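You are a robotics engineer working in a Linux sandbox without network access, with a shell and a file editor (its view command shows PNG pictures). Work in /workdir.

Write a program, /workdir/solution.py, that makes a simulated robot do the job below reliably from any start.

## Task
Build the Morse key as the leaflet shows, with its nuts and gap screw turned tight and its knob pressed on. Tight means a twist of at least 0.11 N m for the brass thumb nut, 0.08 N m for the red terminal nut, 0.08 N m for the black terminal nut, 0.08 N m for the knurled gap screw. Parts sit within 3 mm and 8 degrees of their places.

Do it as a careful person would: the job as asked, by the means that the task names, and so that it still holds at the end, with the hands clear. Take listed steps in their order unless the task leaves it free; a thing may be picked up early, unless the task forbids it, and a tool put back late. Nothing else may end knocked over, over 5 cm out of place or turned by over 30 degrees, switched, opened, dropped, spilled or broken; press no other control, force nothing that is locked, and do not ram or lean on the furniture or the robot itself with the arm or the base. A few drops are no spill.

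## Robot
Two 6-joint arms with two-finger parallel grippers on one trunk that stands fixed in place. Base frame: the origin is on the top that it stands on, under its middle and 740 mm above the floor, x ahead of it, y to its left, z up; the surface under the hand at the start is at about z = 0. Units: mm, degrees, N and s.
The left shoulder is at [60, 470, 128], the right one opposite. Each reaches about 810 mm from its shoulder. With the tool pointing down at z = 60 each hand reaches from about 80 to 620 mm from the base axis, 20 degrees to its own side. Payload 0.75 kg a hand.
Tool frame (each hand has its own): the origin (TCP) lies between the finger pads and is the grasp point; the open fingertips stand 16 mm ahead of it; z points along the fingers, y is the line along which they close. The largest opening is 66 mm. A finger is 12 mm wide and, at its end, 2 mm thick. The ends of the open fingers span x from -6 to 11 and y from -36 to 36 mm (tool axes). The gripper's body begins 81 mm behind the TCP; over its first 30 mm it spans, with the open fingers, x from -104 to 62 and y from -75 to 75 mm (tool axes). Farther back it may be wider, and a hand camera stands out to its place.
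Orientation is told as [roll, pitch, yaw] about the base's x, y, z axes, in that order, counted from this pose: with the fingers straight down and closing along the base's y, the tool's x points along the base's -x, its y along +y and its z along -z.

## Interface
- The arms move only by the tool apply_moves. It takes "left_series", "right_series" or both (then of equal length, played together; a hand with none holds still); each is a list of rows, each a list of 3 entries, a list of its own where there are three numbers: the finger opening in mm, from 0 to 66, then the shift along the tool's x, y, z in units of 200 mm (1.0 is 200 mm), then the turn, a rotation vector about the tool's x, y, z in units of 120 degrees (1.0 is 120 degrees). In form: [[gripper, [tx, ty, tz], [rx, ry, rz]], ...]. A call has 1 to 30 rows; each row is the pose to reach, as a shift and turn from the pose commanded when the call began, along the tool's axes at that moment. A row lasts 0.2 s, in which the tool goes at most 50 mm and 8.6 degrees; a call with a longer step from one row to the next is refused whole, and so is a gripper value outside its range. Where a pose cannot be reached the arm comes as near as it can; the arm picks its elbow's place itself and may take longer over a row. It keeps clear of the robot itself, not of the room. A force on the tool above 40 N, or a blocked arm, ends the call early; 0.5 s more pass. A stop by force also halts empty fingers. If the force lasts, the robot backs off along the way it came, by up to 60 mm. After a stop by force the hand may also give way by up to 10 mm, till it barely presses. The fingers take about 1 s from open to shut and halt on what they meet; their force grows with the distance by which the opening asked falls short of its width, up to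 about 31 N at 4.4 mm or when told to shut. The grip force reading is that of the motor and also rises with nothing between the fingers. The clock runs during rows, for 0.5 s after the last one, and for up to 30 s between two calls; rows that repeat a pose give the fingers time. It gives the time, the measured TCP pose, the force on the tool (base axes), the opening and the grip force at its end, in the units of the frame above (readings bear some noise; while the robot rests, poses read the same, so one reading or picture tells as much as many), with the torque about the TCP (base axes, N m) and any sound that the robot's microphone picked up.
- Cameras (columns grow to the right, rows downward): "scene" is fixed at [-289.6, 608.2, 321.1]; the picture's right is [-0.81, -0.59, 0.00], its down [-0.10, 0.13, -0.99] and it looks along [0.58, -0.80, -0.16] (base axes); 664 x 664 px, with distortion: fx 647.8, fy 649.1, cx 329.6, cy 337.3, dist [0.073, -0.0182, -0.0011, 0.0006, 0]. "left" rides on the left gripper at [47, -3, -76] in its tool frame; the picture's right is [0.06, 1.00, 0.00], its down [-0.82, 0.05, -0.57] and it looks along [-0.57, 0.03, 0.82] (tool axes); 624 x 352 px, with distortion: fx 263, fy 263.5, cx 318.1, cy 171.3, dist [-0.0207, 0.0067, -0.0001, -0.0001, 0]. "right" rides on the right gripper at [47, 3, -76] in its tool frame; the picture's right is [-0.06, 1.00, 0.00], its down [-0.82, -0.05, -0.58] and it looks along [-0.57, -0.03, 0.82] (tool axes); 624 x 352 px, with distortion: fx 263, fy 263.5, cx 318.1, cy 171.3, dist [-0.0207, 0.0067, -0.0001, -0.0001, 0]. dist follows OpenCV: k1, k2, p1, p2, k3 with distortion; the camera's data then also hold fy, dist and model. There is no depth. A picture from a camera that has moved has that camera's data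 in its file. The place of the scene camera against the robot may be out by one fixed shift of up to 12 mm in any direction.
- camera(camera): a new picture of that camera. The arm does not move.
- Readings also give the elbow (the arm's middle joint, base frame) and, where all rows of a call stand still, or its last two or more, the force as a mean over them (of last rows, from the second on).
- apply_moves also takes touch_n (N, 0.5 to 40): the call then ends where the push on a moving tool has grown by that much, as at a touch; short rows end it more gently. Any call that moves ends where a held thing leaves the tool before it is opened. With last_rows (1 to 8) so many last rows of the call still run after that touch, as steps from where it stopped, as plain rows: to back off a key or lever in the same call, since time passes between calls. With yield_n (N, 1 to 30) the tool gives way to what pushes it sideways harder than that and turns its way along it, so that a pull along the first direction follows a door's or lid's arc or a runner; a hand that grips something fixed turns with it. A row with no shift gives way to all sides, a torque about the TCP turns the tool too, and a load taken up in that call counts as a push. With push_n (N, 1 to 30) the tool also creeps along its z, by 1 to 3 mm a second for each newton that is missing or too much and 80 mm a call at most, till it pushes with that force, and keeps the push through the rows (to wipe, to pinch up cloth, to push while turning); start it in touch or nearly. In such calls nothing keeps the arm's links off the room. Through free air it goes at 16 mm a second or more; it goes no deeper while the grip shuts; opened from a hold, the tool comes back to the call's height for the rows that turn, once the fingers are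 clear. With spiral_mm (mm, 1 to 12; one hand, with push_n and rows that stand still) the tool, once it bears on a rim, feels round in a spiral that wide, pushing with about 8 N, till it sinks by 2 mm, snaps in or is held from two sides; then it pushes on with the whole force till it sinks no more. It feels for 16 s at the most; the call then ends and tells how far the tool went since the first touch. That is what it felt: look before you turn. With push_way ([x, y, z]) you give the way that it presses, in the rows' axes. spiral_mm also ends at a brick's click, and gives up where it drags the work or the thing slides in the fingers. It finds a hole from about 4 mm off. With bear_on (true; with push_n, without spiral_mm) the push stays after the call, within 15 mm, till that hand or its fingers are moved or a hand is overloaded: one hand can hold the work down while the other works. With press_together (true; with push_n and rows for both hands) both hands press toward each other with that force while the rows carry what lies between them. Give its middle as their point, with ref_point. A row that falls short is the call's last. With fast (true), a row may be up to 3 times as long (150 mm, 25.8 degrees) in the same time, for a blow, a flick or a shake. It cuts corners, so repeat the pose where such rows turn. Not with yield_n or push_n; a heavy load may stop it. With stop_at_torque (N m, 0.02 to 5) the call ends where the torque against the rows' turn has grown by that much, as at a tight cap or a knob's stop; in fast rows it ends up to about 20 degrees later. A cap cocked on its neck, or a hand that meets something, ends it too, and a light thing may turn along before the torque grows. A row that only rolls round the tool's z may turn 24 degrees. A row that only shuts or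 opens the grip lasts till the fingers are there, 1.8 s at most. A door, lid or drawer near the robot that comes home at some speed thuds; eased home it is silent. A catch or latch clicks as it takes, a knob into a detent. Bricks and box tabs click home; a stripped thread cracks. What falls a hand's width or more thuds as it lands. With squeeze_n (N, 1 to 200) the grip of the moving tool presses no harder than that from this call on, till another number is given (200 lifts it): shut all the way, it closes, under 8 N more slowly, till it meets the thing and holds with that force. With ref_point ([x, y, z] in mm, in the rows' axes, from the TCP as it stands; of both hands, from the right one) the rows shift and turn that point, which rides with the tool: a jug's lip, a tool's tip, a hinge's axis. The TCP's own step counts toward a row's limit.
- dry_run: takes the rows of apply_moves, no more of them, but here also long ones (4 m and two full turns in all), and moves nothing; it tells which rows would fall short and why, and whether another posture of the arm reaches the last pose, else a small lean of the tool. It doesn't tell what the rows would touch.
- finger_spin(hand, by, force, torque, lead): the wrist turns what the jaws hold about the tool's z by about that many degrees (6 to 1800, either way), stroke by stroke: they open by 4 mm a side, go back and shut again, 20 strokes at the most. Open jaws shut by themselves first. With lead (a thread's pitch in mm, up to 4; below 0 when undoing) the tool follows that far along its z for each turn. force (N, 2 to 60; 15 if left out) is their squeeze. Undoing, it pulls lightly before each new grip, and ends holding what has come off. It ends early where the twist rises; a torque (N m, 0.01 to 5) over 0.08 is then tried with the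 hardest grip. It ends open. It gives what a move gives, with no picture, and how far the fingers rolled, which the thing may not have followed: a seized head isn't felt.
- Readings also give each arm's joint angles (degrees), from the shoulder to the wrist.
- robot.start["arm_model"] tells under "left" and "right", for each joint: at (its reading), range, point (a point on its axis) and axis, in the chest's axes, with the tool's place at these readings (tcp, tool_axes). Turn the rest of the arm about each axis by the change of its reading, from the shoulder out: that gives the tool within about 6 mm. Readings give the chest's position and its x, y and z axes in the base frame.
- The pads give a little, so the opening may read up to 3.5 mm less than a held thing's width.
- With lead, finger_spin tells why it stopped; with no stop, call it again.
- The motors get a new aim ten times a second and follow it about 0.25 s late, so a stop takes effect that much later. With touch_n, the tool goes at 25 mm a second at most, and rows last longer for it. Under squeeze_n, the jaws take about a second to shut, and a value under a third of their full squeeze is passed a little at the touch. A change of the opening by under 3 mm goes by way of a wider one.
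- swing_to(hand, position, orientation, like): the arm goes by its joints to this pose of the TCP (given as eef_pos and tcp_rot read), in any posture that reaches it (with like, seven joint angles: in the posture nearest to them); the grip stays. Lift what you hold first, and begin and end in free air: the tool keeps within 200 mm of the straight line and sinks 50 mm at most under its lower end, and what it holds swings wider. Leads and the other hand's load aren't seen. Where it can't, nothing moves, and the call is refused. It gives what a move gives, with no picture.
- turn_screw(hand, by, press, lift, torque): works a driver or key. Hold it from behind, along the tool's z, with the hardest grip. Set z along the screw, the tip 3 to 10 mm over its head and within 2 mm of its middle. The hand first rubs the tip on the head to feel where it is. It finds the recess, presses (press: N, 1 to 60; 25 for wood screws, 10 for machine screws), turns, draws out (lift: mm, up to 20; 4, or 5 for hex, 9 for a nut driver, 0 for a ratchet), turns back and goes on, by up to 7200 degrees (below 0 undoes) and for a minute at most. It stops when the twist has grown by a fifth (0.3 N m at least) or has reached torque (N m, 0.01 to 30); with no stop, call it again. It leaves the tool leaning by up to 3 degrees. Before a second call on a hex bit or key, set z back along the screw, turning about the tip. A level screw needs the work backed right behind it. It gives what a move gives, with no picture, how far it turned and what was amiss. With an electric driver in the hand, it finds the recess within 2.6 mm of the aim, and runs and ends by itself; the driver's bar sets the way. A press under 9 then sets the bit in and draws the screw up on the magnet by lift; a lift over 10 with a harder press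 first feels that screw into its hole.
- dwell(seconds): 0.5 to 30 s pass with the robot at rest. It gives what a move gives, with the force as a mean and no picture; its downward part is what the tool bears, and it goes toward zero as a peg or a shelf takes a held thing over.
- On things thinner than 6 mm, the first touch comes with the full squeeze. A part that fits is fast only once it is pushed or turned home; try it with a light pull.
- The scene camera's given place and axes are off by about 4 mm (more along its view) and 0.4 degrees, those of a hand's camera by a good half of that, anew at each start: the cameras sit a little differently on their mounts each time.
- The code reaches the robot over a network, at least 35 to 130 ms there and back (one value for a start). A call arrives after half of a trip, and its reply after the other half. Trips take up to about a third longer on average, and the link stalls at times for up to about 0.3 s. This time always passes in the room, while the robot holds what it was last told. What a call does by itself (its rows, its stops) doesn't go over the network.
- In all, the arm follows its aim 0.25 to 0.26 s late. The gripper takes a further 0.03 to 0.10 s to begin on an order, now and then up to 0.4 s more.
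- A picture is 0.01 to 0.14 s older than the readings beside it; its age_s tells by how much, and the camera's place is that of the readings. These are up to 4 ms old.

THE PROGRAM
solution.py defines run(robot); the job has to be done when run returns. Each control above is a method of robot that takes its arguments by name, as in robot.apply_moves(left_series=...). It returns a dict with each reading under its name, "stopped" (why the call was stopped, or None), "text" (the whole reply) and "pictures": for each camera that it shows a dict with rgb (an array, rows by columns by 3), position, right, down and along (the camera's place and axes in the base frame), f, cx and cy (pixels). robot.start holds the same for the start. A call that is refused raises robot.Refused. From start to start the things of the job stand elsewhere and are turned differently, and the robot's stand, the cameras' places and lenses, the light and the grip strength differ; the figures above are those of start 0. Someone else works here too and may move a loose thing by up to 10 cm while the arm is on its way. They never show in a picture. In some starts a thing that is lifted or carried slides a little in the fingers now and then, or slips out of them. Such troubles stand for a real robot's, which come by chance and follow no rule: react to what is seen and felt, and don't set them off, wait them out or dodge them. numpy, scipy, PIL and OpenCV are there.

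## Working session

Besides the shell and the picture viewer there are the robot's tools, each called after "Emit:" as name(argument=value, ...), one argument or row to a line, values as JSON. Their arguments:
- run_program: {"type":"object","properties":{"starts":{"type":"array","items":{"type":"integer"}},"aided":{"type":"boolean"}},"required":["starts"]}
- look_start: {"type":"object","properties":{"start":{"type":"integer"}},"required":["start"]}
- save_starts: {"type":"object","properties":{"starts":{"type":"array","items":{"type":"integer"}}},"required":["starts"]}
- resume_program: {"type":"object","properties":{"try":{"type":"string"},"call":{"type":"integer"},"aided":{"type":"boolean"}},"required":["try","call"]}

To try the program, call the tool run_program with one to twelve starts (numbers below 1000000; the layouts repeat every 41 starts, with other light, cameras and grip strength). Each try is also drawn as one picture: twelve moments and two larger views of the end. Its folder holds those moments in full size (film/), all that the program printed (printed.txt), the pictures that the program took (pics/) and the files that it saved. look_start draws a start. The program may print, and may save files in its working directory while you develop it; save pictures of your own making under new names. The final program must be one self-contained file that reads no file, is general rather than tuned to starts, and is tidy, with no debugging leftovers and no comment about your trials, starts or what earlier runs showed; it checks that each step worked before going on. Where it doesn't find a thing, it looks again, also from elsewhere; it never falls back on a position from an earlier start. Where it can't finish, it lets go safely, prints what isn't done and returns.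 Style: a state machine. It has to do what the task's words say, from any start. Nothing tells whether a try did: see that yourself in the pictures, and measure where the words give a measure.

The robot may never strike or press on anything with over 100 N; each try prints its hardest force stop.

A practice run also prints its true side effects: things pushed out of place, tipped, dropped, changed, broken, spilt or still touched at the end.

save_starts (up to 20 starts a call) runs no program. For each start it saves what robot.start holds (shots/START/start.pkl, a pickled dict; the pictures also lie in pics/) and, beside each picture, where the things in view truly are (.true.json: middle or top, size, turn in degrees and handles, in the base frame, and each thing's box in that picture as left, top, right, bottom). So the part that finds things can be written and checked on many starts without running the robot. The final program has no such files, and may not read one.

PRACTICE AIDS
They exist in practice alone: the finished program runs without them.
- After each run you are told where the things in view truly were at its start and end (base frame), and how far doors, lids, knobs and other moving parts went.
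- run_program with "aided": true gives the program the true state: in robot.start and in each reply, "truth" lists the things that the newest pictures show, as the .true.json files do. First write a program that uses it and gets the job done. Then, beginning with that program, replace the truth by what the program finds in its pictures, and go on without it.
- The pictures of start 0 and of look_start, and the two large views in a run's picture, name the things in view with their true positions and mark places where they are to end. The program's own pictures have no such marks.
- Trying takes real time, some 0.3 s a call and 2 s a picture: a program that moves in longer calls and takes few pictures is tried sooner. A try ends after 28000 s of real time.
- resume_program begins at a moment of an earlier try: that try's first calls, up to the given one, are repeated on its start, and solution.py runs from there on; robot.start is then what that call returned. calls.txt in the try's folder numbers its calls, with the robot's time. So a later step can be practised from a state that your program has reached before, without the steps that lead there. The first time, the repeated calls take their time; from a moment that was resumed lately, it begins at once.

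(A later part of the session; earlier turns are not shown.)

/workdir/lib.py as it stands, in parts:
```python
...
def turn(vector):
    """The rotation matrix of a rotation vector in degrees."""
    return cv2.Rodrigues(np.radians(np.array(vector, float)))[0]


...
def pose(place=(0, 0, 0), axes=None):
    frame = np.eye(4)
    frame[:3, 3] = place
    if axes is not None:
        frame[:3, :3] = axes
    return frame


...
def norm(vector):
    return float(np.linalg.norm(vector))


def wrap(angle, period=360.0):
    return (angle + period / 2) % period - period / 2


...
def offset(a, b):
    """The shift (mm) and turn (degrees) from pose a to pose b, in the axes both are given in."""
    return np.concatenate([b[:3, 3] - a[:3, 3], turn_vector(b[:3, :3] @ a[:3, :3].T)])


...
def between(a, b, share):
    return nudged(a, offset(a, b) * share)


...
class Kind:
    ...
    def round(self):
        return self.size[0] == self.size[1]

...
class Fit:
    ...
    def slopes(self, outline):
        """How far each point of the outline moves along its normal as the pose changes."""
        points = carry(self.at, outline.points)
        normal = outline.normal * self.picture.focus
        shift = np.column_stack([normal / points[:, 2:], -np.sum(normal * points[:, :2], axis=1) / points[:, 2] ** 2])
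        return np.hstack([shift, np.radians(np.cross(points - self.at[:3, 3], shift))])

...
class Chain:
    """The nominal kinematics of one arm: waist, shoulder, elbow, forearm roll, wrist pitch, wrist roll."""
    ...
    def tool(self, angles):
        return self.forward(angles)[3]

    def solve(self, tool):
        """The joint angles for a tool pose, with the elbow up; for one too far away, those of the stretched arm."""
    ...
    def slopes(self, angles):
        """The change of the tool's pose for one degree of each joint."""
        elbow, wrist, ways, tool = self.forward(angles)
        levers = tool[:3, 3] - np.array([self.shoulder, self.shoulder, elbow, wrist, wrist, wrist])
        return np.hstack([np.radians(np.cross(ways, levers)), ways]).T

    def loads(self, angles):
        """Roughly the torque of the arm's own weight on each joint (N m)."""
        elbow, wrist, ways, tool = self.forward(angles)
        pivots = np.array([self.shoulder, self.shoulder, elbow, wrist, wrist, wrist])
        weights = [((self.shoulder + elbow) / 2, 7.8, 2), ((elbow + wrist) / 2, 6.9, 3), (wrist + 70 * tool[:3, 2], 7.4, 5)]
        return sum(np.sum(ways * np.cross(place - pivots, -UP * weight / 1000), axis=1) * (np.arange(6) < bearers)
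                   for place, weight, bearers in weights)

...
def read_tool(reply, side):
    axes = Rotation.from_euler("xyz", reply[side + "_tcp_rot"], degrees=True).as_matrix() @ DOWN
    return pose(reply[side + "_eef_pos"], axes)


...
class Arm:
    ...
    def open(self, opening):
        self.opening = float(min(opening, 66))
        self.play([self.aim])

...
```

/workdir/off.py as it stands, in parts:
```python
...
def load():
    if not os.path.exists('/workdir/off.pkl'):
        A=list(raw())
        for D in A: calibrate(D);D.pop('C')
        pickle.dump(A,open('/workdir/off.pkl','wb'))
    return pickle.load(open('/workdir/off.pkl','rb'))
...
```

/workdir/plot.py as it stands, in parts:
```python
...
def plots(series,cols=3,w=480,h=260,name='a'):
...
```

```bash
cd /workdir; cat > a1.py <<'E'
import pickle,sys,numpy as np
from lib import *
np.set_printoptions(precision=2,suppress=True,linewidth=200)
L=pickle.load(open('runs/028_start15/log.pkl','rb'))
for n in (644,645,646,647): print(n,L[n][2]['text'].split('chest axes')[1].split('\n',1)[-1][:900])
for s in(15,38):
  L=pickle.load(open(f'runs/028_start{s}/log.pkl','rb'))
  for n,(nm,k,r) in enumerate(L):
    t=r.get('text','')
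    if nm=='apply_moves' and 'chest axes' in t:
        e=t.split('chest axes')[1].split('\n',1)
        if len(e)>1 and e[1].strip() and 'torque' not in e[1]: print(s,n,e[1].strip()[:200])
E
python3 a1.py; grep -n -i -E "heard|knob: |stud: |lever: |spring: |nut: [a-z]|early" runs/028_start38/log.txt | grep -v 't=' | cut -c1-200
```

```text
644 heard: snap
hardest press of base, trunk or arm so far: 43 N
stops so far: 1
645 hardest press of base, trunk or arm so far: 43 N
stops so far: 1
646 heard: pop
hardest press of base, trunk or arm so far: 43 N
stops so far: 1
647 hardest press of base, trunk or arm so far: 43 N
stops so far: 1
15 49 hardest press of base, trunk or arm so far: 43 N
stops so far: 1
stopped in row 3 (right hand): the arm was blocked (upper arm on something outside); the commanded pose is now the measured one
15 50 hardest press of base, trunk or arm so far: 43 N
stops so far: 1
15 52 hardest press of base, trunk or arm so far: 43 N
stops so far: 1
15 54 hardest press of base, trunk or arm so far: 43 N
stops so far: 1
15 55 hardest press of base, trunk or arm so far: 43 N
stops so far: 1
15 57 hardest press of base, trunk or arm so far: 43 N
stops so far: 1
15 58 hardest press of base, trunk or arm so far: 43 N
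stops so far: 1
15 59 hardest press of base, trunk or arm so far: 43 N
stops so far: 1
15 61 hardest press of base, trunk or arm so far: 43 N
stops so far: 1
15 63 hardest press of base, trunk or arm so far: 43 N
stops so far: 1
15 65 hardest press of base, trunk or arm so far: 43 N
stops so far: 1
15 67 hardest press of base, trunk or arm so far: 43 N
stops so far: 1
15 69 hardest press of base, trunk or arm so far: 43 N
stops so far: 1
15 71 hardest press of base, trunk or arm so far: 43 N
stops so far: 1
15 73 hardest press of base, trunk or arm so far: 43 N
stops so far: 1
15 75 hardest press of base, trunk or arm so far: 43 N
stops so far: 1
15 77 hardest press of base, trunk or arm so far: 43 N
stops so far: 1
15 79 hardest press of base, trunk or arm so far: 43 N
stops so far: 1
15 80 hardest press of base, trunk or arm so far: 43 N
stops so far: 1
15 82 hardest press of base, trunk or arm so far: 43 N
stops so far: 1
15 83 hardest press of base, trunk or arm so far: 43 N
stops so far: 1
15 85 hardest press of base, trunk or arm so far: 43 N
stops so far: 1
15 87 hardest press of base, trunk or arm so far: 43 N
stops so far: 1
15 88 hardest press of base, trunk or arm so far: 43 N
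stops so far: 1
15 89 hardest press of base, trunk or arm so far: 43 N
stops so far: 1
15 90 hardest press of base, trunk or arm so far: 43 N
stops so far: 1
15 91 hardest press of base, trunk or arm so far: 43 N
stops so far: 1
15 92 hardest press of base, trunk or arm so far: 43 N
stops so far: 1
15 94 hardest press of base, trunk or arm so far: 43 N
stops so far: 1
15 95 hardest press of base, trunk or arm so far: 43 N
stops so far: 1
15 97 hardest press of base, trunk or arm so far: 43 N
stops so far: 1
15 98 hardest press of base, trunk or arm so far: 43 N
stops so far: 1
15 100 hardest press of base, trunk or arm so far: 43 N
stops so far: 1
15 101 hardest press of base, trunk or arm so far: 43 N
stops so far: 1
15 102 hardest press of base, trunk or arm so far: 43 N
stops so far: 1
15 103 hardest press of base, trunk or arm so far: 43 N
stops so far: 1
15 104 hardest press of base, trunk or arm so far: 43 N
stops so far: 1
15 105 hardest press of base, trunk or arm so far: 43 N
stops so far: 1
15 106 hardest press of base, trunk or arm so far: 43 N
stops so far: 1
15 108 hardest press of base, trunk or arm so far: 43 N
stops so far: 1
15 110 hardest press of base, trunk or arm so far: 43 N
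stops so far: 1
15 112 hardest press of base, trunk or arm so far: 43 N
stops so far: 1
15 114 hardest press of base, trunk or arm so far: 43 N
stops so far: 1
15 115 hardest press of base, trunk or arm so far: 43 N
stops so far: 1
15 116 hardest press of base, trunk or arm so far: 43 N
stops so far: 1
15 117 hardest press of base, trunk or arm so far: 43 N
stops so far: 1
15 118 hardest press of base, trunk or arm so far: 43 N
stops so far: 1
15 119 hardest press of base, trunk or arm so far: 43 N
stops so far: 1
15 120 hardest press of base, trunk or arm so far: 43 N
stops so far: 1
15 122 hardest press of base, trunk or arm so far: 43 N
stops so far: 1
15 123 hardest press of base, trunk or arm so far: 43 N
stops so far: 1
15 125 hardest press of base, trunk or arm so far: 43 N
stops so far: 1
15 126 hardest press of base, trunk or arm so far: 43 N
stops so far: 1
15 128 hardest press of base, trunk or arm so far: 43 N
stops so far: 1
15 129 hardest press of base, trunk or arm so far: 43 N
stops so far: 1
15 130 hardest press of base, trunk or arm so far: 43 N
stops so far: 1
15 131 hardest press of base, trunk or arm so far: 43 N
stops so far: 1
15 132 hardest press of base, trunk or arm so far: 43 N
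stops so far: 1
15 133 hardest press of base, trunk or arm so far: 43 N
stops so far: 1
15 134 hardest press of base, trunk or arm so far: 43 N
stops so far: 1
15 136 hardest press of base, trunk or arm so far: 43 N
stops so far: 1
15 138 hardest press of base, trunk or arm so far: 43 N
stops so far: 1
15 140 hardest press of base, trunk or arm so far: 43 N
stops so far: 1
15 142 hardest press of base, trunk or arm so far: 43 N
stops so far: 1
15 143 hardest press of base, trunk or arm so far: 43 N
stops so far: 1
15 144 hardest press of base, trunk or arm so far: 43 N
stops so far: 1
15 145 hardest press of base, trunk or arm so far: 43 N
stops so far: 1
15 146 hardest press of base, trunk or arm so far: 43 N
stops so far: 1
15 147 hardest press of base, trunk or arm so far: 43 N
stops so far: 1
15 148 hardest press of base, trunk or arm so far: 43 N
stops so far: 1
15 149 hardest press of base, trunk or arm so far: 43 N
stops so far: 1
15 151 hardest press of base, trunk or arm so far: 43 N
stops so far: 1
15 152 hardest press of base, trunk or arm so far: 43 N
stops so far: 1
15 154 hardest press of base, trunk or arm so far: 43 N
stops so far: 1
15 155 hardest press of base, trunk or arm so far: 43 N
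stops so far: 1
15 156 hardest press of base, trunk or arm so far: 43 N
stops so far: 1
15 158 hardest press of base, trunk or arm so far: 43 N
stops so far: 1
15 159 hardest press of base, trunk or arm so far: 43 N
stops so far: 1
15 160 hardest press of base, trunk or arm so far: 43 N
stops so far: 1
15 161 hardest press of base, trunk or arm so far: 43 N
stops so far: 1
15 162 hardest press of base, trunk or arm so far: 43 N
stops so far: 1
15 163 hardest press of base, trunk or arm so far: 43 N
stops so far: 1
15 164 hardest press of base, trunk or arm so far: 43 N
stops so far: 1
15 166 hardest press of base, trunk or arm so far: 43 N
stops so far: 1
15 167 hardest press of base, trunk or arm so far: 43 N
stops so far: 1
15 169 hardest press of base, trunk or arm so far: 43 N
stops so far: 1
15 171 hardest press of base, trunk or arm so far: 43 N
stops so far: 1
15 173 hardest press of base, trunk or arm so far: 43 N
stops so far: 1
15 174 hardest press of base, trunk or arm so far: 43 N
stops so far: 1
15 175 hardest press of base, trunk or arm so far: 43 N
stops so far: 1
15 176 hardest press of base, trunk or arm so far: 43 N
stops so far: 1
15 177 hardest press of base, trunk or arm so far: 43 N
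stops so far: 1
15 178 hardest press of base, trunk or arm so far: 43 N
stops so far: 1
15 179 hardest press of base, trunk or arm so far: 43 N
stops so far: 1
15 181 hardest press of base, trunk or arm so far: 43 N
stops so far: 1
15 182 hardest press of base, trunk or arm so far: 43 N
stops so far: 1
15 184 hardest press of base, trunk or arm so far: 43 N
stops so far: 1
15 185 hardest press of base, trunk or arm so far: 43 N
stops so far: 1
15 187 hardest press of base, trunk or arm so far: 43 N
stops so far: 1
15 188 hardest press of base, trunk or arm so far: 43 N
stops so far: 1
15 189 hardest press of base, trunk or arm so far: 43 N
stops so far: 1
15 190 hardest press of base, trunk or arm so far: 43 N
stops so far: 1
15 191 hardest press of base, trunk or arm so far: 43 N
stops so far: 1
15 192 hardest press of base, trunk or arm so far: 43 N
stops so far: 1
15 193 hardest press of base, trunk or arm so far: 43 N
stops so far: 1
15 194 hardest press of base, trunk or arm so far: 43 N
stops so far: 1
15 195 hardest press of base, trunk or arm so far: 43 N
stops so far: 1
15 196 hardest press of base, trunk or arm so far: 43 N
stops so far: 1
15 197 hardest press of base, trunk or arm so far: 43 N
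stops so far: 1
15 198 hardest press of base, trunk or arm so far: 43 N
stops so far: 1
15 199 hardest press of base, trunk or arm so far: 43 N
stops so far: 1
15 201 hardest press of base, trunk or arm so far: 43 N
stops so far: 1
15 202 hardest press of base, trunk or arm so far: 43 N
stops so far: 1
15 203 hardest press of base, trunk or arm so far: 43 N
stops so far: 1
15 205 hardest press of base, trunk or arm so far: 43 N
stops so far: 1
15 207 hardest press of base, trunk or arm so far: 43 N
stops so far: 1
15 209 hardest press of base, trunk or arm so far: 43 N
stops so far: 1
15 210 hardest press of base, trunk or arm so far: 43 N
stops so far: 1
15 211 hardest press of base, trunk or arm so far: 43 N
stops so far: 1
15 212 hardest press of base, trunk or arm so far: 43 N
stops so far: 1
15 213 hardest press of base, trunk or arm so far: 43 N
stops so far: 1
15 214 hardest press of base, trunk or arm so far: 43 N
stops so far: 1
15 215 hardest press of base, trunk or arm so far: 43 N
stops so far: 1
15 217 hardest press of base, trunk or arm so far: 43 N
stops so far: 1
15 218 hardest press of base, trunk or arm so far: 43 N
stops so far: 1
15 220 hardest press of base, trunk or arm so far: 43 N
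stops so far: 1
15 221 hardest press of base, trunk or arm so far: 43 N
stops so far: 1
15 223 hardest press of base, trunk or arm so far: 43 N
stops so far: 1
15 224 hardest press of base, trunk or arm so far: 43 N
stops so far: 1
15 225 hardest press of base, trunk or arm so far: 43 N
stops so far: 1
15 226 hardest press of base, trunk or arm so far: 43 N
stops so far: 1
15 227 hardest press of base, trunk or arm so far: 43 N
stops so far: 1
15 228 hardest press of base, trunk or arm so far: 43 N
stops so far: 1
15 229 hardest press of base, trunk or arm so far: 43 N
stops so far: 1
15 230 hardest press of base, trunk or arm so far: 43 N
stops so far: 1
15 231 hardest press of base, trunk or arm so far: 43 N
stops so far: 1
15 232 hardest press of base, trunk or arm so far: 43 N
stops so far: 1
15 233 hardest press of base, trunk or arm so far: 43 N
stops so far: 1
15 235 hardest press of base, trunk or arm so far: 43 N
stops so far: 1
15 237 hardest press of base, trunk or arm so far: 43 N
stops so far: 1
15 238 hardest press of base, trunk or arm so far: 43 N
stops so far: 1
15 239 hardest press of base, trunk or arm so far: 43 N
stops so far: 1
15 240 hardest press of base, trunk or arm so far: 43 N
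stops so far: 1
15 241 hardest press of base, trunk or arm so far: 43 N
stops so far: 1
15 242 hardest press of base, trunk or arm so far: 43 N
stops so far: 1
15 243 hardest press of base, trunk or arm so far: 43 N
stops so far: 1
15 244 hardest press of base, trunk or arm so far: 43 N
stops so far: 1
15 245 hardest press of base, trunk or arm so far: 43 N
stops so far: 1
15 246 hardest press of base, trunk or arm so far: 43 N
stops so far: 1
15 247 hardest press of base, trunk or arm so far: 43 N
stops so far: 1
15 248 hardest press of base, trunk or arm so far: 43 N
stops so far: 1
15 249 hardest press of base, trunk or arm so far: 43 N
stops so far: 1
15 250 hardest press of base, trunk or arm so far: 43 N
stops so far: 1
15 251 hardest press of base, trunk or arm so far: 43 N
stops so far: 1
15 252 hardest press of base, trunk or arm so far: 43 N
stops so far: 1
15 253 hardest press of base, trunk or arm so far: 43 N
stops so far: 1
15 254 hardest press of base, trunk or arm so far: 43 N
stops so far: 1
15 255 hardest press of base, trunk or arm so far: 43 N
stops so far: 1
15 256 hardest press of base, trunk or arm so far: 43 N
stops so far: 1
15 257 hardest press of base, trunk or arm so far: 43 N
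stops so far: 1
15 258 hardest press of base, trunk or arm so far: 43 N
stops so far: 1
15 259 hardest press of base, trunk or arm so far: 43 N
stops so far: 1
15 260 hardest press of base, trunk or arm so far: 43 N
stops so far: 1
15 261 hardest press of base, trunk or arm so far: 43 N
stops so far: 1
15 262 hardest press of base, trunk or arm so far: 43 N
stops so far: 1
15 263 hardest press of base, trunk or arm so far: 43 N
stops so far: 1
15 264 hardest press of base, trunk or arm so far: 43 N
stops so far: 1
15 265 hardest press of base, trunk or arm so far: 43 N
stops so far: 1
15 266 hardest press of base, trunk or arm so far: 43 N
stops so far: 1
15 267 hardest press of base, trunk or arm so far: 43 N
stops so far: 1
15 268 hardest press of base, trunk or arm so far: 43 N
stops so far: 1
15 269 hardest press of base, trunk or arm so far: 43 N
stops so far: 1
15 270 hardest press of base, trunk or arm so far: 43 N
stops so far: 1
15 271 hardest press of base, trunk or arm so far: 43 N
stops so far: 1
15 272 hardest press of base, trunk or arm so far: 43 N
stops so far: 1
15 273 hardest press of base, trunk or arm so far: 43 N
stops so far: 1
15 274 hardest press of base, trunk or arm so far: 43 N
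stops so far: 1
15 275 hardest press of base, trunk or arm so far: 43 N
stops so far: 1
15 276 hardest press of base, trunk or arm so far: 43 N
stops so far: 1
15 277 hardest press of base, trunk or arm so far: 43 N
stops so far: 1
15 278 hardest press of base, trunk or arm so far: 43 N
stops so far: 1
15 279 hardest press of base, trunk or arm so far: 43 N
stops so far: 1
15 280 hardest press of base, trunk or arm so far: 43 N
stops so far: 1
15 281 hardest press of base, trunk or arm so far: 43 N
stops so far: 1
15 282 hardest press of base, trunk or arm so far: 43 N
stops so far: 1
15 283 hardest press of base, trunk or arm so far: 43 N
stops so far: 1
15 284 hardest press of base, trunk or arm so far: 43 N
stops so far: 1
15 285 hardest press of base, trunk or arm so far: 43 N
stops so far: 1
15 286 hardest press of base, trunk or arm so far: 43 N
stops so far: 1
15 287 hardest press of base, trunk or arm so far: 43 N
stops so far: 1
15 288 hardest press of base, trunk or arm so far: 43 N
stops so far: 1
15 289 hardest press of base, trunk or arm so far: 43 N
stops so far: 1
15 290 hardest press of base, trunk or arm so far: 43 N
stops so far: 1
15 291 hardest press of base, trunk or arm so far: 43 N
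stops so far: 1
15 292 hardest press of base, trunk or arm so far: 43 N
stops so far: 1
15 293 hardest press of base, trunk or arm so far: 43 N
stops so far: 1
15 294 hardest press of base, trunk or arm so far: 43 N
stops so far: 1
15 295 hardest press of base, trunk or arm so far: 43 N
stops so far: 1
15 296 hardest press of base, trunk or arm so far: 43 N
stops so far: 1
15 297 hardest press of base, trunk or arm so far: 43 N
stops so far: 1
15 298 hardest press of base, trunk or arm so far: 43 N
stops so far: 1
15 299 hardest press of base, trunk or arm so far: 43 N
stops so far: 1
15 300 hardest press of base, trunk or arm so far: 43 N
stops so far: 1
< truncated lines 418-1077 >
...r: 1
15 682 hardest press of base, trunk or arm so far: 43 N
stops so far: 1
15 683 hardest press of base, trunk or arm so far: 43 N
stops so far: 1
15 684 hardest press of base, trunk or arm so far: 43 N
stops so far: 1
15 685 hardest press of base, trunk or arm so far: 43 N
stops so far: 1
15 686 hardest press of base, trunk or arm so far: 43 N
stops so far: 1
15 687 hardest press of base, trunk or arm so far: 43 N
stops so far: 1
15 688 hardest press of base, trunk or arm so far: 43 N
stops so far: 1
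15 690 hardest press of base, trunk or arm so far: 43 N
stops so far: 1
15 691 hardest press of base, trunk or arm so far: 43 N
stops so far: 1
15 693 hardest press of base, trunk or arm so far: 43 N
stops so far: 1
15 694 hardest press of base, trunk or arm so far: 43 N
stops so far: 1
15 695 hardest press of base, trunk or arm so far: 43 N
stops so far: 1
15 696 hardest press of base, trunk or arm so far: 43 N
stops so far: 1
15 697 hardest press of base, trunk or arm so far: 43 N
stops so far: 1
15 698 hardest press of base, trunk or arm so far: 43 N
stops so far: 1
15 699 hardest press of base, trunk or arm so far: 43 N
stops so far: 1
15 700 hardest press of base, trunk or arm so far: 43 N
stops so far: 1
15 701 hardest press of base, trunk or arm so far: 43 N
stops so far: 1
15 702 hardest press of base, trunk or arm so far: 43 N
stops so far: 1
15 703 hardest press of base, trunk or arm so far: 43 N
stops so far: 1
15 704 hardest press of base, trunk or arm so far: 43 N
stops so far: 1
15 705 hardest press of base, trunk or arm so far: 43 N
stops so far: 1
15 706 hardest press of base, trunk or arm so far: 43 N
stops so far: 1
15 707 hardest press of base, trunk or arm so far: 43 N
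stops so far: 1
15 708 hardest press of base, trunk or arm so far: 43 N
stops so far: 1
15 709 hardest press of base, trunk or arm so far: 43 N
stops so far: 1
15 710 hardest press of base, trunk or arm so far: 43 N
stops so far: 1
15 711 hardest press of base, trunk or arm so far: 43 N
stops so far: 1
15 712 hardest press of base, trunk or arm so far: 43 N
stops so far: 1
15 713 hardest press of base, trunk or arm so far: 43 N
stops so far: 1
15 714 hardest press of base, trunk or arm so far: 43 N
stops so far: 1
15 715 hardest press of base, trunk or arm so far: 43 N
stops so far: 1
15 716 hardest press of base, trunk or arm so far: 43 N
stops so far: 1
15 717 hardest press of base, trunk or arm so far: 43 N
stops so far: 1
15 718 hardest press of base, trunk or arm so far: 43 N
stops so far: 1
15 719 hardest press of base, trunk or arm so far: 43 N
stops so far: 1
15 720 hardest press of base, trunk or arm so far: 43 N
stops so far: 1
15 721 hardest press of base, trunk or arm so far: 43 N
stops so far: 1
15 722 hardest press of base, trunk or arm so far: 43 N
stops so far: 1
15 723 hardest press of base, trunk or arm so far: 43 N
stops so far: 1
15 724 hardest press of base, trunk or arm so far: 43 N
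stops so far: 1
15 725 hardest press of base, trunk or arm so far: 43 N
stops so far: 1
15 726 hardest press of base, trunk or arm so far: 43 N
stops so far: 1
15 727 hardest press of base, trunk or arm so far: 43 N
stops so far: 1
15 728 hardest press of base, trunk or arm so far: 43 N
stops so far: 1
15 729 hardest press of base, trunk or arm so far: 43 N
stops so far: 1
15 730 hardest press of base, trunk or arm so far: 43 N
stops so far: 1
15 731 hardest press of base, trunk or arm so far: 43 N
stops so far: 1
15 732 hardest press of base, trunk or arm so far: 43 N
stops so far: 1
15 733 hardest press of base, trunk or arm so far: 43 N
stops so far: 1
15 734 hardest press of base, trunk or arm so far: 43 N
stops so far: 1
15 735 hardest press of base, trunk or arm so far: 43 N
stops so far: 1
15 736 hardest press of base, trunk or arm so far: 43 N
stops so far: 1
15 737 hardest press of base, trunk or arm so far: 43 N
stops so far: 1
15 738 hardest press of base, trunk or arm so far: 43 N
stops so far: 1
15 739 hardest press of base, trunk or arm so far: 43 N
stops so far: 1
15 740 hardest press of base, trunk or arm so far: 43 N
stops so far: 1
15 741 hardest press of base, trunk or arm so far: 43 N
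stops so far: 1
15 742 hardest press of base, trunk or arm so far: 43 N
stops so far: 1
15 743 hardest press of base, trunk or arm so far: 43 N
stops so far: 1
15 744 hardest press of base, trunk or arm so far: 43 N
stops so far: 1
15 745 hardest press of base, trunk or arm so far: 43 N
stops so far: 1
15 746 hardest press of base, trunk or arm so far: 43 N
stops so far: 1
15 747 hardest press of base, trunk or arm so far: 43 N
stops so far: 1
15 748 hardest press of base, trunk or arm so far: 43 N
stops so far: 1
15 749 hardest press of base, trunk or arm so far: 43 N
stops so far: 1
15 750 hardest press of base, trunk or arm so far: 43 N
stops so far: 1
15 751 hardest press of base, trunk or arm so far: 43 N
stops so far: 1
15 752 hardest press of base, trunk or arm so far: 43 N
stops so far: 1
15 753 hardest press of base, trunk or arm so far: 43 N
stops so far: 1
15 754 hardest press of base, trunk or arm so far: 43 N
stops so far: 1
15 755 hardest press of base, trunk or arm so far: 43 N
stops so far: 1
15 757 hardest press of base, trunk or arm so far: 43 N
stops so far: 1
15 758 hardest press of base, trunk or arm so far: 43 N
stops so far: 1
15 759 hardest press of base, trunk or arm so far: 43 N
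stops so far: 1
15 760 hardest press of base, trunk or arm so far: 43 N
stops so far: 1
15 761 hardest press of base, trunk or arm so far: 43 N
stops so far: 1
15 762 hardest press of base, trunk or arm so far: 43 N
stops so far: 1
15 763 hardest press of base, trunk or arm so far: 43 N
stops so far: 1
15 764 hardest press of base, trunk or arm so far: 43 N
stops so far: 1
15 765 hardest press of base, trunk or arm so far: 43 N
stops so far: 1
15 767 hardest press of base, trunk or arm so far: 43 N
stops so far: 1
15 768 hardest press of base, trunk or arm so far: 43 N
stops so far: 1
15 769 hardest press of base, trunk or arm so far: 43 N
stops so far: 1
15 772 hardest press of base, trunk or arm so far: 43 N
stops so far: 1
15 774 hardest press of base, trunk or arm so far: 43 N
stops so far: 1
15 776 hardest press of base, trunk or arm so far: 43 N
stops so far: 1
15 778 hardest press of base, trunk or arm so far: 43 N
stops so far: 1
15 779 hardest press of base, trunk or arm so far: 43 N
stops so far: 1
15 780 hardest press of base, trunk or arm so far: 43 N
stops so far: 1
15 781 hardest press of base, trunk or arm so far: 43 N
stops so far: 1
15 782 hardest press of base, trunk or arm so far: 43 N
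stops so far: 1
15 783 hardest press of base, trunk or arm so far: 43 N
stops so far: 1
15 784 hardest press of base, trunk or arm so far: 43 N
stops so far: 1
15 786 hardest press of base, trunk or arm so far: 43 N
stops so far: 1
15 787 hardest press of base, trunk or arm so far: 43 N
stops so far: 1
15 788 hardest press of base, trunk or arm so far: 43 N
stops so far: 1
15 790 hardest press of base, trunk or arm so far: 43 N
stops so far: 1
15 791 hardest press of base, trunk or arm so far: 43 N
stops so far: 1
15 793 hardest press of base, trunk or arm so far: 43 N
stops so far: 1
15 794 hardest press of base, trunk or arm so far: 43 N
stops so far: 1
15 795 hardest press of base, trunk or arm so far: 43 N
stops so far: 1
15 796 hardest press of base, trunk or arm so far: 43 N
stops so far: 1
15 797 hardest press of base, trunk or arm so far: 43 N
stops so far: 1
15 798 hardest press of base, trunk or arm so far: 43 N
stops so far: 1
15 799 hardest press of base, trunk or arm so far: 43 N
stops so far: 1
15 800 hardest press of base, trunk or arm so far: 43 N
stops so far: 1
15 802 hardest press of base, trunk or arm so far: 43 N
stops so far: 1
15 804 hardest press of base, trunk or arm so far: 43 N
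stops so far: 1
15 805 hardest press of base, trunk or arm so far: 43 N
stops so far: 1
15 806 hardest press of base, trunk or arm so far: 43 N
stops so far: 1
15 807 hardest press of base, trunk or arm so far: 43 N
stops so far: 1
15 808 hardest press of base, trunk or arm so far: 43 N
stops so far: 1
15 809 hardest press of base, trunk or arm so far: 43 N
stops so far: 1
15 810 hardest press of base, trunk or arm so far: 43 N
stops so far: 1
15 811 hardest press of base, trunk or arm so far: 43 N
stops so far: 1
15 812 hardest press of base, trunk or arm so far: 43 N
stops so far: 1
15 813 hardest press of base, trunk or arm so far: 43 N
stops so far: 1
15 814 hardest press of base, trunk or arm so far: 43 N
stops so far: 1
15 815 hardest press of base, trunk or arm so far: 43 N
stops so far: 1
15 816 hardest press of base, trunk or arm so far: 43 N
stops so far: 1
15 817 hardest press of base, trunk or arm so far: 43 N
stops so far: 1
15 818 hardest press of base, trunk or arm so far: 43 N
stops so far: 1
15 819 hardest press of base, trunk or arm so far: 43 N
stops so far: 1
15 820 hardest press of base, trunk or arm so far: 43 N
stops so far: 1
15 821 hardest press of base, trunk or arm so far: 43 N
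stops so far: 1
15 822 hardest press of base, trunk or arm so far: 43 N
stops so far: 1
15 823 hardest press of base, trunk or arm so far: 43 N
stops so far: 1
15 824 hardest press of base, trunk or arm so far: 43 N
stops so far: 1
15 825 hardest press of base, trunk or arm so far: 43 N
stops so far: 1
15 826 hardest press of base, trunk or arm so far: 43 N
stops so far: 1
15 827 hardest press of base, trunk or arm so far: 43 N
stops so far: 1
15 828 hardest press of base, trunk or arm so far: 43 N
stops so far: 1
15 829 hardest press of base, trunk or arm so far: 43 N
stops so far: 1
15 830 hardest press of base, trunk or arm so far: 43 N
stops so far: 1
15 831 hardest press of base, trunk or arm so far: 43 N
stops so far: 1
15 832 hardest press of base, trunk or arm so far: 43 N
stops so far: 1
15 833 hardest press of base, trunk or arm so far: 43 N
stops so far: 1
15 834 hardest press of base, trunk or arm so far: 43 N
stops so far: 1
15 835 hardest press of base, trunk or arm so far: 43 N
stops so far: 1
15 836 hardest press of base, trunk or arm so far: 43 N
stops so far: 1
15 837 hardest press of base, trunk or arm so far: 43 N
stops so far: 1
15 838 hardest press of base, trunk or arm so far: 43 N
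stops so far: 1
15 839 hardest press of base, trunk or arm so far: 43 N
stops so far: 1
15 840 hardest press of base, trunk or arm so far: 43 N
stops so far: 1
15 841 hardest press of base, trunk or arm so far: 43 N
stops so far: 1
15 842 hardest press of base, trunk or arm so far: 43 N
stops so far: 1
15 843 hardest press of base, trunk or arm so far: 43 N
stops so far: 1
15 844 hardest press of base, trunk or arm so far: 43 N
stops so far: 1
15 845 hardest press of base, trunk or arm so far: 43 N
stops so far: 1
15 846 hardest press of base, trunk or arm so far: 43 N
stops so far: 1
15 847 hardest press of base, trunk or arm so far: 43 N
stops so far: 1
15 848 hardest press of base, trunk or arm so far: 43 N
stops so far: 1
15 849 hardest press of base, trunk or arm so far: 43 N
stops so far: 1
15 850 hardest press of base, trunk or arm so far: 43 N
stops so far: 1
15 851 hardest press of base, trunk or arm so far: 43 N
stops so far: 1
15 852 hardest press of base, trunk or arm so far: 43 N
stops so far: 1
15 853 hardest press of base, trunk or arm so far: 43 N
stops so far: 1
15 854 hardest press of base, trunk or arm so far: 43 N
stops so far: 1
15 855 hardest press of base, trunk or arm so far: 43 N
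stops so far: 1
15 856 hardest press of base, trunk or arm so far: 43 N
stops so far: 1
15 857 hardest press of base, trunk or arm so far: 43 N
stops so far: 1
15 858 hardest press of base, trunk or arm so far: 43 N
stops so far: 1
15 859 hardest press of base, trunk or arm so far: 43 N
stops so far: 1
15 860 hardest press of base, trunk or arm so far: 43 N
stops so far: 1
15 861 hardest press of base, trunk or arm so far: 43 N
stops so far: 1
15 862 hardest press of base, trunk or arm so far: 43 N
stops so far: 1
15 863 hardest press of base, trunk or arm so far: 43 N
stops so far: 1
15 864 hardest press of base, trunk or arm so far: 43 N
stops so far: 1
15 865 hardest press of base, trunk or arm so far: 43 N
stops so far: 1
15 866 hardest press of base, trunk or arm so far: 43 N
stops so far: 1
15 867 hardest press of base, trunk or arm so far: 43 N
stops so far: 1
15 868 hardest press of base, trunk or arm so far: 43 N
stops so far: 1
15 869 hardest press of base, trunk or arm so far: 43 N
stops so far: 1
15 870 hardest press of base, trunk or arm so far: 43 N
stops so far: 1
15 871 hardest press of base, trunk or arm so far: 43 N
stops so far: 1
15 872 hardest press of base, trunk or arm so far: 43 N
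stops so far: 1
15 873 hardest press of base, trunk or arm so far: 43 N
stops so far: 1
15 874 hardest press of base, trunk or arm so far: 43 N
stops so far: 1
15 875 hardest press of base, trunk or arm so far: 43 N
stops so far: 1
15 876 hardest press of base, trunk or arm so far: 43 N
stops so far: 1
15 877 hardest press of base, trunk or arm so far: 43 N
stops so far: 1
15 878 hardest press of base, trunk or arm so far: 43 N
stops so far: 1
15 879 hardest press of base, trunk or arm so far: 43 N
stops so far: 1
15 880 hardest press of base, trunk or arm so far: 43 N
stops so far: 1
15 881 hardest press of base, trunk or arm so far: 43 N
stops so far: 1
15 882 hardest press of base, trunk or arm so far: 43 N
stops so far: 1
15 883 hardest press of base, trunk or arm so far: 43 N
stops so far: 1
15 885 hardest press of base, trunk or arm so far: 43 N
stops so far: 1
15 886 hardest press of base, trunk or arm so far: 43 N
stops so far: 1
15 887 hardest press of base, trunk or arm so far: 43 N
stops so far: 1
15 888 hardest press of base, trunk or arm so far: 43 N
stops so far: 1
15 889 hardest press of base, trunk or arm so far: 43 N
stops so far: 1
15 890 hardest press of base, trunk or arm so far: 43 N
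stops so far: 1
15 892 hardest press of base, trunk or arm so far: 43 N
stops so far: 1
15 893 hardest press of base, trunk or arm so far: 43 N
stops so far: 1
15 894 hardest press of base, trunk or arm so far: 43 N
stops so far: 1
15 897 hardest press of base, trunk or arm so far: 43 N
stops so far: 1
38 700 heard: snap
38 702 heard: pop
14:coil spring: a move ended early (out of reach)
21:coil spring: not at the place where it was seen
25:coil spring: not at the place where it was seen
30:coil spring: not at the place where it was seen
33:coil spring: not at the place where it was seen
63:coil spring: done
72:contact stud: it is gone
75:contact stud: not at the place where it was seen
108:contact stud: done
144:lever: it didn't go in
168:lever: done
273:brass thumb nut: done
345:brass thumb nut: done
494:  ## heard: snap
495:  ## heard: pop
501:knob: done
543:black terminal nut: it isn't between the fingers
560:black terminal nut: it isn't between the fingers
602:black terminal nut: done
714:red terminal nut: done
```

```bash
cd /workdir; cat > jd.py <<'E'
"joint data from a log: aims and measured angles"
import pickle,sys,numpy as np
from lib import *
np.set_printoptions(precision=2,suppress=True,linewidth=200)
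def joints(run):
    L=pickle.load(open(f'/workdir/runs/{run}/log.pkl','rb'));st=L[0][2];out={}
    for side in('left','right'):
        ch=Chain(st,side);aim=read_tool(st,side);rows=[];ok=True
        for n,(nm,k,r) in enumerate(L):
            if nm=='swing_to' and k['hand']==side:
                aim=read_tool({side+'_eef_pos':k['position'],side+'_tcp_rot':k['orientation']},side);ok=True;cnt=0
            elif nm=='apply_moves' and side+'_series' in k:
                S=k[side+'_series'];cnt=len(S);tools=[aim@pose(np.array(s[1])*200,turn(np.array(s[2])*120)) for s in S]
                if r['stopped'] and "row's line" in r['text']:
                    got=read_tool(r,side);line=[between(a,b,sh) for a,b in zip([aim]+tools,tools) for sh in np.linspace(0,1,21)]
                    aim=min(line,key=lambda t:norm(offset(t,got)));ok=False
                elif r['stopped'] or 'out of reach' in r['text']: aim=read_tool(r,side);ok=False
                else: aim=tools[-1]
            else: continue
            q=ch.solve(read_tool(r,side));rows.append((n,ok,cnt,r['time'],ch.solve(aim),q,ch.loads(q),np.array(r[side+'_ft_force']+r[side+'_wrist_torque']),r[side+'_finger_gap']))
        out[side]=ch,[np.array(c) for c in zip(*rows)]
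    return out
if __name__=='__main__':
  for run in('028_start15','028_start38'):
    for side,(ch,(n,ok,cnt,t,aim,q,load,ft,gap)) in joints(run).items():
        dq=np.diff(q,axis=0,prepend=q[:1]);da=np.diff(aim,axis=0,prepend=aim[:1]);lag=wrap(aim-q);print(run,side,len(n),ok.sum())
        for j in range(6):
            s=''
            for sg in(1,-1):
                m=ok&(sg*dq[:,j]>.3)&(sg*da[:,j]>.3)&(np.abs(da[:,j])<(6 if j<5 else 400))
                if m.sum()>3: s+=f'  {sg:+d}: n{m.sum():3d} lag {np.percentile(lag[m,j],[10,50,90])} load {load[m,j].mean():.2f}'
            print(' j',j,s)
E
python3 jd.py | head -40
```

```text
028_start15 left 184 175
 j 0   +1: n 12 lag [-0.27  0.04  0.19] load 0.00
 j 1   +1: n 17 lag [0.07 0.47 0.68] load 5.37  -1: n 11 lag [-1.78 -0.22  0.4 ] load 7.04
 j 2   +1: n 30 lag [-0.17  0.76  1.66] load 3.18  -1: n 12 lag [-0.72 -0.33  0.08] load 3.18
 j 3   +1: n  9 lag [-0.08  0.34  0.51] load -0.06  -1: n  7 lag [-0.07  0.06  0.33] load -0.04
 j 4   +1: n  6 lag [-1.06 -0.04  0.55] load 0.01  -1: n 45 lag [-1.11 -0.39  0.08] load -0.00
 j 5   +1: n 33 lag [-0.13  0.08  0.5 ] load 0.00  -1: n 24 lag [-0.64 -0.28 -0.01] load 0.00
028_start15 right 592 537
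 j 0   +1: n  6 lag [0.09 0.16 0.16] load 0.00  -1: n 12 lag [-0.46 -0.3  -0.15] load 0.00
 j 1   +1: n 37 lag [-0.46 -0.09  0.2 ] load 5.92  -1: n 18 lag [-2.24 -1.71 -0.2 ] load 6.96
 j 2   +1: n 75 lag [-0.43 -0.08  0.33] load 3.15  -1: n 22 lag [-1.05 -0.51  0.25] load 3.21
 j 3   +1: n 14 lag [-0.17  0.08  0.5 ] load 0.01  -1: n 16 lag [-0.3  -0.01  0.21] load 0.02
 j 4   +1: n 20 lag [-0.49  0.06  0.56] load 0.01  -1: n131 lag [-0.59 -0.24  0.12] load 0.01
 j 5   +1: n 71 lag [-0.01  0.23  0.53] load 0.00  -1: n 65 lag [-0.44 -0.18  0.03] load 0.00
028_start38 left 225 210
 j 0   +1: n 22 lag [-0.05  0.15  0.42] load 0.00
 j 1   +1: n 29 lag [-0.39 -0.11  0.06] load 5.92  -1: n 14 lag [-1.84 -1.64 -0.34] load 7.44
 j 2   +1: n 38 lag [-1.28 -0.54  0.2 ] load 3.17  -1: n 24 lag [-1.38 -0.91 -0.3 ] load 3.18
 j 3   +1: n 16 lag [-0.9  -0.09  0.19] load -0.09  -1: n  6 lag [-0.59 -0.19  0.06] load 0.02
 j 4   +1: n  7 lag [-0.27  0.14  0.33] load -0.04  -1: n 72 lag [-0.46 -0.11  0.27] load -0.01
 j 5   +1: n 43 lag [-0.24  0.21  0.69] load 0.00  -1: n 39 lag [-0.4  -0.09  0.14] load 0.00
028_start38 right 618 532
 j 0   +1: n  7 lag [-0.1   0.04  0.12] load 0.00  -1: n 20 lag [-0.19 -0.07 -0.01] load 0.00
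 j 1   +1: n 57 lag [-0.45 -0.12  0.08] load 5.73  -1: n 21 lag [-1.82 -1.51 -0.33] load 6.67
 j 2   +1: n 87 lag [-0.28  0.19  0.67] load 3.10  -1: n 32 lag [-0.96 -0.34  0.06] load 3.13
 j 3   +1: n 16 lag [-0.05  0.4   0.81] load -0.04  -1: n 22 lag [-0.13  0.11  0.48] load -0.04
 j 4   +1: n 23 lag [-0.61 -0.15  0.32] load -0.01  -1: n137 lag [-0.72 -0.37 -0.01] load -0.00
 j 5   +1: n 76 lag [-0.14  0.18  0.53] load 0.00  -1: n 63 lag [-0.49 -0.3  -0.03] load 0.00
```

```bash
cd /workdir; cat plot.py | head -20; cat > a2.py <<'E'
from jd import *
import cv2
def torques(ch,q,ft):
    out=[]
    for a,f in zip(q,ft):
        S=ch.slopes(a);J=np.vstack([np.degrees(S[:3])/1000,S[3:]]);out.append(J.T@f)
    return np.array(out)
if __name__=='__main__':
  W,H=1500,1000;im=np.full((H,W,3),255,np.uint8)
  for c,(run,side) in enumerate((('028_start15','right'),('028_start38','left'))):
    ch,(n,ok,cnt,t,aim,q,load,ft,gap)=joints(run)[side];tau=torques(ch,q,ft);lag=wrap(aim-q)
    for j in range(5):
        m=ok;A=np.c_[tau[m,j],np.ones(m.sum()),load[m,j]];co=np.linalg.lstsq(A,lag[m,j],rcond=None)[0];res=lag[m,j]-A@co
        print(run,side,j,'deg/Nm,const,load',co,'res',res.std().round(2),'diffres',np.diff(res).std().round(2),'tau range',np.percentile(tau[m,j],[2,10,50,90,98]))
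  ch,(n,ok,cnt,t,aim,q,load,ft,gap)=joints('028_start15')['right'];tau=torques(ch,q,ft);lag=wrap(aim-q)
  for i in np.flatnonzero((n>=697)&(n<=724)): print(n[i],cnt[i],'daim',(aim[i]-aim[i-1])[:5],'dq',(q[i]-q[i-1])[:5],'lag',lag[i,:5],'tau',tau[i,:5])
E
python3 a2.py | cut -c1-200 | head -50
```

```text
import cv2,numpy as np
def plots(series,cols=3,w=480,h=260,name='a'):
    "series: list of (title,[y arrays or (x,y)])"
    ims=[];C=[(0,0,255),(255,0,0),(0,140,0),(0,140,255),(200,0,200),(100,100,0)]
    for title,ys in series:
        im=np.full((h,w,3),255,np.uint8);xy=[y if isinstance(y,tuple) else (np.arange(len(y)),y) for y in ys]
        X=np.concatenate([np.asarray(a,float) for a,b in xy]);Y=np.concatenate([np.asarray(b,float) for a,b in xy]);x0,x1,y0,y1=X.min(),X.max()+1e-9,Y.min(),Y.max()+1e-9
        f=lambda x,y:(int(10+(x-x0)/(x1-x0)*(w-20)),int(h-10-(y-y0)/(y1-y0)*(h-35)))
        if y0<0<y1: cv2.line(im,f(x0,0),f(x1,0),(200,200,200))
        for (a,b),c,y in zip(xy,C,ys):
            P=[f(*p) for p in zip(a,b)]
            for p in P: cv2.circle(im,p,2,c,-1)
            if not isinstance(y,tuple): cv2.polylines(im,[np.array(P)],False,c)
        cv2.putText(im,f'{title} x[{x0:.2f},{x1:.2f}] y[{y0:.2f},{y1:.2f}]',(4,14),0,.45,(0,0,0),1,cv2.LINE_AA);cv2.rectangle(im,(0,0),(w-1,h-1),(0,0,0));ims.append(im)
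    while len(ims)%cols: ims.append(ims[0]*0+255)
    cv2.imwrite(f'/workdir/pics/{name}.png',np.vstack([np.hstack(ims[i:i+cols]) for i in range(0,len(ims),cols)]))
028_start15 right 0 deg/Nm,const,load [-0.13 -0.07  0.  ] res 0.15 diffres 0.12 tau range [-0.59 -0.37  0.03  0.44  0.69]
028_start15 right 1 deg/Nm,const,load [-0.15  0.56 -0.18] res 0.45 diffres 0.53 tau range [-4.94 -2.24 -0.98  1.38  2.22]
028_start15 right 2 deg/Nm,const,load [-0.05  0.44 -0.21] res 0.52 diffres 0.6 tau range [-4.53 -2.64 -0.7   2.54  3.4 ]
028_start15 right 3 deg/Nm,const,load [-0.18  0.01 -1.1 ] res 0.16 diffres 0.16 tau range [-0.26 -0.16  0.02  0.19  0.29]
028_start15 right 4 deg/Nm,const,load [-0.06 -0.1  -0.42] res 0.36 diffres 0.41 tau range [-3.82 -1.28  0.1   2.02  3.11]
028_start38 left 0 deg/Nm,const,load [-0.04  0.02  0.  ] res 0.14 diffres 0.12 tau range [-0.72 -0.44 -0.04  0.44  0.62]
028_start38 left 1 deg/Nm,const,load [-0.15 -0.07 -0.08] res 0.47 diffres 0.51 tau range [-4.55 -2.26 -1.24  1.09  2.7 ]
028_start38 left 2 deg/Nm,const,load [-0.07  1.3  -0.61] res 0.53 diffres 0.55 tau range [-3.98 -2.54 -1.26  2.55  3.77]
028_start38 left 3 deg/Nm,const,load [-0.36 -0.18 -1.07] res 0.25 diffres 0.18 tau range [-0.34 -0.22 -0.01  0.21  0.39]
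028_start38 left 4 deg/Nm,const,load [-0.05  0.02  0.63] res 0.33 diffres 0.32 tau range [-2.73 -1.53 -0.12  1.72  3.18]
697 14 daim [0. 0. 0. 0. 0.] dq [-0.15 -0.13  0.42 -0.12 -0.31] lag [ 0.12 -1.31  0.15  0.07 -0.29] tau [ 0.15 -4.36 -4.    0.13 -2.77]
698 1 daim [0. 0. 0. 0. 0.] dq [-0.   -0.22  2.05  0.17 -1.15] lag [ 0.12 -1.09 -1.9  -0.1   0.86] tau [-0.2  -1.36 -2.91 -0.2  -3.28]
699 14 daim [0. 0. 0. 0. 0.] dq [-0.05  0.31 -0.83 -0.17  0.62] lag [ 0.18 -1.41 -1.07  0.07  0.24] tau [-0.3   1.32  1.11 -0.18  0.62]
700 6 daim [ 0.   -9.28  9.36 -0.   -0.06] dq [ 0.21 -8.49  8.76  0.25  0.16] lag [-0.03 -2.2  -0.47 -0.19  0.01] tau [-0.15 -1.37 -4.49 -0.03 -4.93]
701 6 daim [-0.    9.41 -9.84 -0.03  1.08] dq [ 0.    6.93 -8.86 -0.37  0.52] lag [-0.04  0.28 -1.45  0.15  0.58] tau [ 0.06 -1.44 -0.71 -0.05  0.08]
702 1 daim [ 0.   -0.51  1.88  0.05 -1.83] dq [-0.02  0.92  0.3   0.12 -0.82] lag [-0.02 -1.15  0.13  0.08 -0.43] tau [ 0.47 -1.29 -1.36  0.06 -1.02]
703 1 daim [-0.    0.   -0.   -0.02 -0.26] dq [ 0.   -0.04  0.48  0.14 -0.4 ] lag [-0.02 -1.11 -0.35 -0.07 -0.29] tau [-0.38 -1.09 -1.38 -0.21 -1.19]
704 1 daim [-0.    0.   -0.   -0.14 -0.25] dq [ 0.   -0.07  1.06 -0.28 -1.06] lag [-0.02 -1.05 -1.41  0.06  0.52] tau [ 0.37 -2.72 -3.9   0.17 -3.67]
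705 1 daim [ 0.    0.   -0.    0.1  -0.11] dq [ 0.04 -0.15 -0.73 -0.12  0.48] lag [-0.06 -0.89 -0.68  0.28 -0.08] tau [0.5  2.03 2.66 0.24 2.39]
706 3 daim [0. 0. 0. 0. 0.] dq [-0.01  0.12 -0.08  0.14 -0.01] lag [-0.05 -1.01 -0.6   0.14 -0.08] tau [-0.32  0.83  2.48 -0.14  3.03]
707 14 daim [ 0.  0.  0. -0.  0.] dq [-0.04  0.91 -1.84  0.07  0.98] lag [-0.01 -1.92  1.23  0.07 -1.06] tau [0.2  0.82 2.25 0.01 2.8 ]
708 1 daim [0. 0. 0. 0. 0.] dq [-0.04 -0.63  2.18  0.15 -1.82] lag [ 0.03 -1.29 -0.95 -0.08  0.76] tau [ 0.48 -0.77 -2.17  0.12 -2.69]
709 14 daim [0. 0. 0. 0. 0.] dq [-0.16 -0.27  0.27 -0.26  0.35] lag [ 0.2  -1.02 -1.22  0.17  0.41] tau [-0.14  2.19  2.22 -0.09  1.6 ]
710 6 daim [ 0.   -9.12  9.02 -0.    0.11] dq [ 0.23 -7.73  7.8   0.23  0.71] lag [-0.03 -2.41 -0.01 -0.06 -0.19] tau [-0.59 -1.43 -4.57 -0.17 -4.92]
711 6 daim [ -0.     9.63 -10.9    0.01   2.35] dq [ -0.03   8.24 -10.75  -0.11   2.34] lag [ 0.   -1.02 -0.15  0.06 -0.19] tau [-0.44 -1.22 -1.38 -0.12 -1.15]
712 1 daim [ 0.    0.   -0.    0.05 -0.61] dq [-0.    1.29 -2.48  0.09  1.14] lag [ 0.   -2.31  2.33  0.02 -1.94] tau [ 0.01  0.79  1.6  -0.05  2.02]
713 1 daim [-0.    0.   -0.   -0.02 -0.27] dq [-0.01 -0.06  2.17  0.05 -2.03] lag [ 0.02 -2.26  0.16 -0.05 -0.18] tau [ 0.79 -1.19 -2.88  0.2  -3.58]
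714 3 daim [0. 0. 0. 0. 0.] dq [ 0.03 -0.04 -1.26  0.02  0.94] lag [-0.01 -2.21  1.42 -0.07 -1.12] tau [-0.05  0.33  1.81 -0.06  2.61]
715 14 daim [0. 0. 0. 0. 0.] dq [ 0.11 -1.2   2.6   0.14 -1.13] lag [-0.12 -1.01 -1.17 -0.21  0.01] tau [ 0.3  -3.72 -3.54  0.05 -2.49]
716 1 daim [0. 0. 0. 0. 0.] dq [ 0.03 -0.3  -0.92 -0.4   0.31] lag [-0.15 -0.7  -0.25  0.19 -0.3 ] tau [-0.44  1.    2.42 -0.07  2.94]
717 14 daim [ 0.  0.  0. -0.  0.] dq [-0.18  1.09  0.24  0.11 -0.35] lag [ 0.02 -1.79 -0.49  0.09  0.05] tau [ 0.32  0.24 -0.6   0.16 -1.15]
718 6 daim [ 0.   -9.34  9.47 -0.   -0.12] dq [ 0.06 -8.3   8.13  0.16  0.43] lag [-0.03 -2.83  0.85 -0.07 -0.51] tau [ 0.15 -0.98 -3.82  0.1  -4.53]
719 6 daim [-0.    9.34 -9.47 -0.03  1.  ] dq [ 0.03  7.59 -9.02 -0.26  1.  ] lag [-0.07 -1.08  0.41  0.16 -0.51] tau [0.69 1.59 2.61 0.32 2.83]
720 1 daim [-0.   -0.19  0.65 -0.03 -0.96] dq [-0.02  0.17  0.86  0.08 -1.08] lag [-0.05 -1.44  0.19  0.05 -0.39] tau [-0.14  1.88  2.25 -0.11  1.97]
721 1 daim [-0.    0.   -0.   -0.06 -0.24] dq [-0.01  0.25 -1.27  0.02  0.66] lag [-0.03 -1.7   1.46 -0.03 -1.28] tau [-0.57  1.2   2.34 -0.24  2.72]
722 1 daim [-0.   -0.29  0.94 -0.03 -0.62] dq [ 0.02  0.38  1.17 -0.19 -1.09] lag [-0.05 -2.36  1.22  0.13 -0.82] tau [-0.32 -2.64 -3.61  0.   -3.51]
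723 3 daim [0. 0. 0. 0. 0.] dq [ 0.21 -0.77  1.57  0.2  -1.26] lag [-0.26 -1.59 -0.35 -0.07  0.44] tau [ 0.38 -1.58 -3.4   0.09 -3.88]
724 14 daim [ 0.  0. -0. -0.  0.] dq [ 0.15 -0.17  0.28  0.1  -0.05] lag [-0.41 -1.41 -0.63 -0.16  0.49] tau [0.31 1.86 2.41 0.07 2.14]
```

```bash
cd /workdir; cat > a3.py <<'E'
from jd import *
from plot import plots
S=[];X={0:[],1:[],2:[]}
for run in('028_start15','028_start38'):
  for side,(ch,(n,ok,cnt,t,aim,q,load,ft,gap)) in joints(run).items():
    dq=np.diff(q,axis=0,prepend=q[:1]);da=np.diff(aim,axis=0,prepend=aim[:1]);dg=np.diff(gap,prepend=gap[:1]);lag=wrap(aim-q)
    z=np.array([ch.tool(a)[2,3] for a in q]);dz=np.diff(z,prepend=z[0])
    free=(gap>24)&(np.abs(dg)<1)
    for i in range(1,len(n)):
        if np.abs(da[i,:3]).max()<.02:
            k=0 if abs(da[i,5])>20 and free[i] else 1 if abs(da[i,5])<20 and abs(dg[i])<1 else 2
            X[k].append((q[i,2],dq[i,2],dq[i,1],dz[i],lag[i,2],lag[i,1],dq[i,4],da[i,4]))
for k,nm in enumerate(('free roll','wrist trim','other')):
    A=np.array(X[k]);S+=[(nm+' dq2 vs q2',[(A[:,0],A[:,1])]),(nm+' dz vs q2',[(A[:,0],A[:,3])]),(nm+' dq4-da4 vs dq2',[(A[:,1],A[:,6]-A[:,7])])]
plots(S,w=400,h=220)
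E
python3 a3.py
```

```text
(no output)
```

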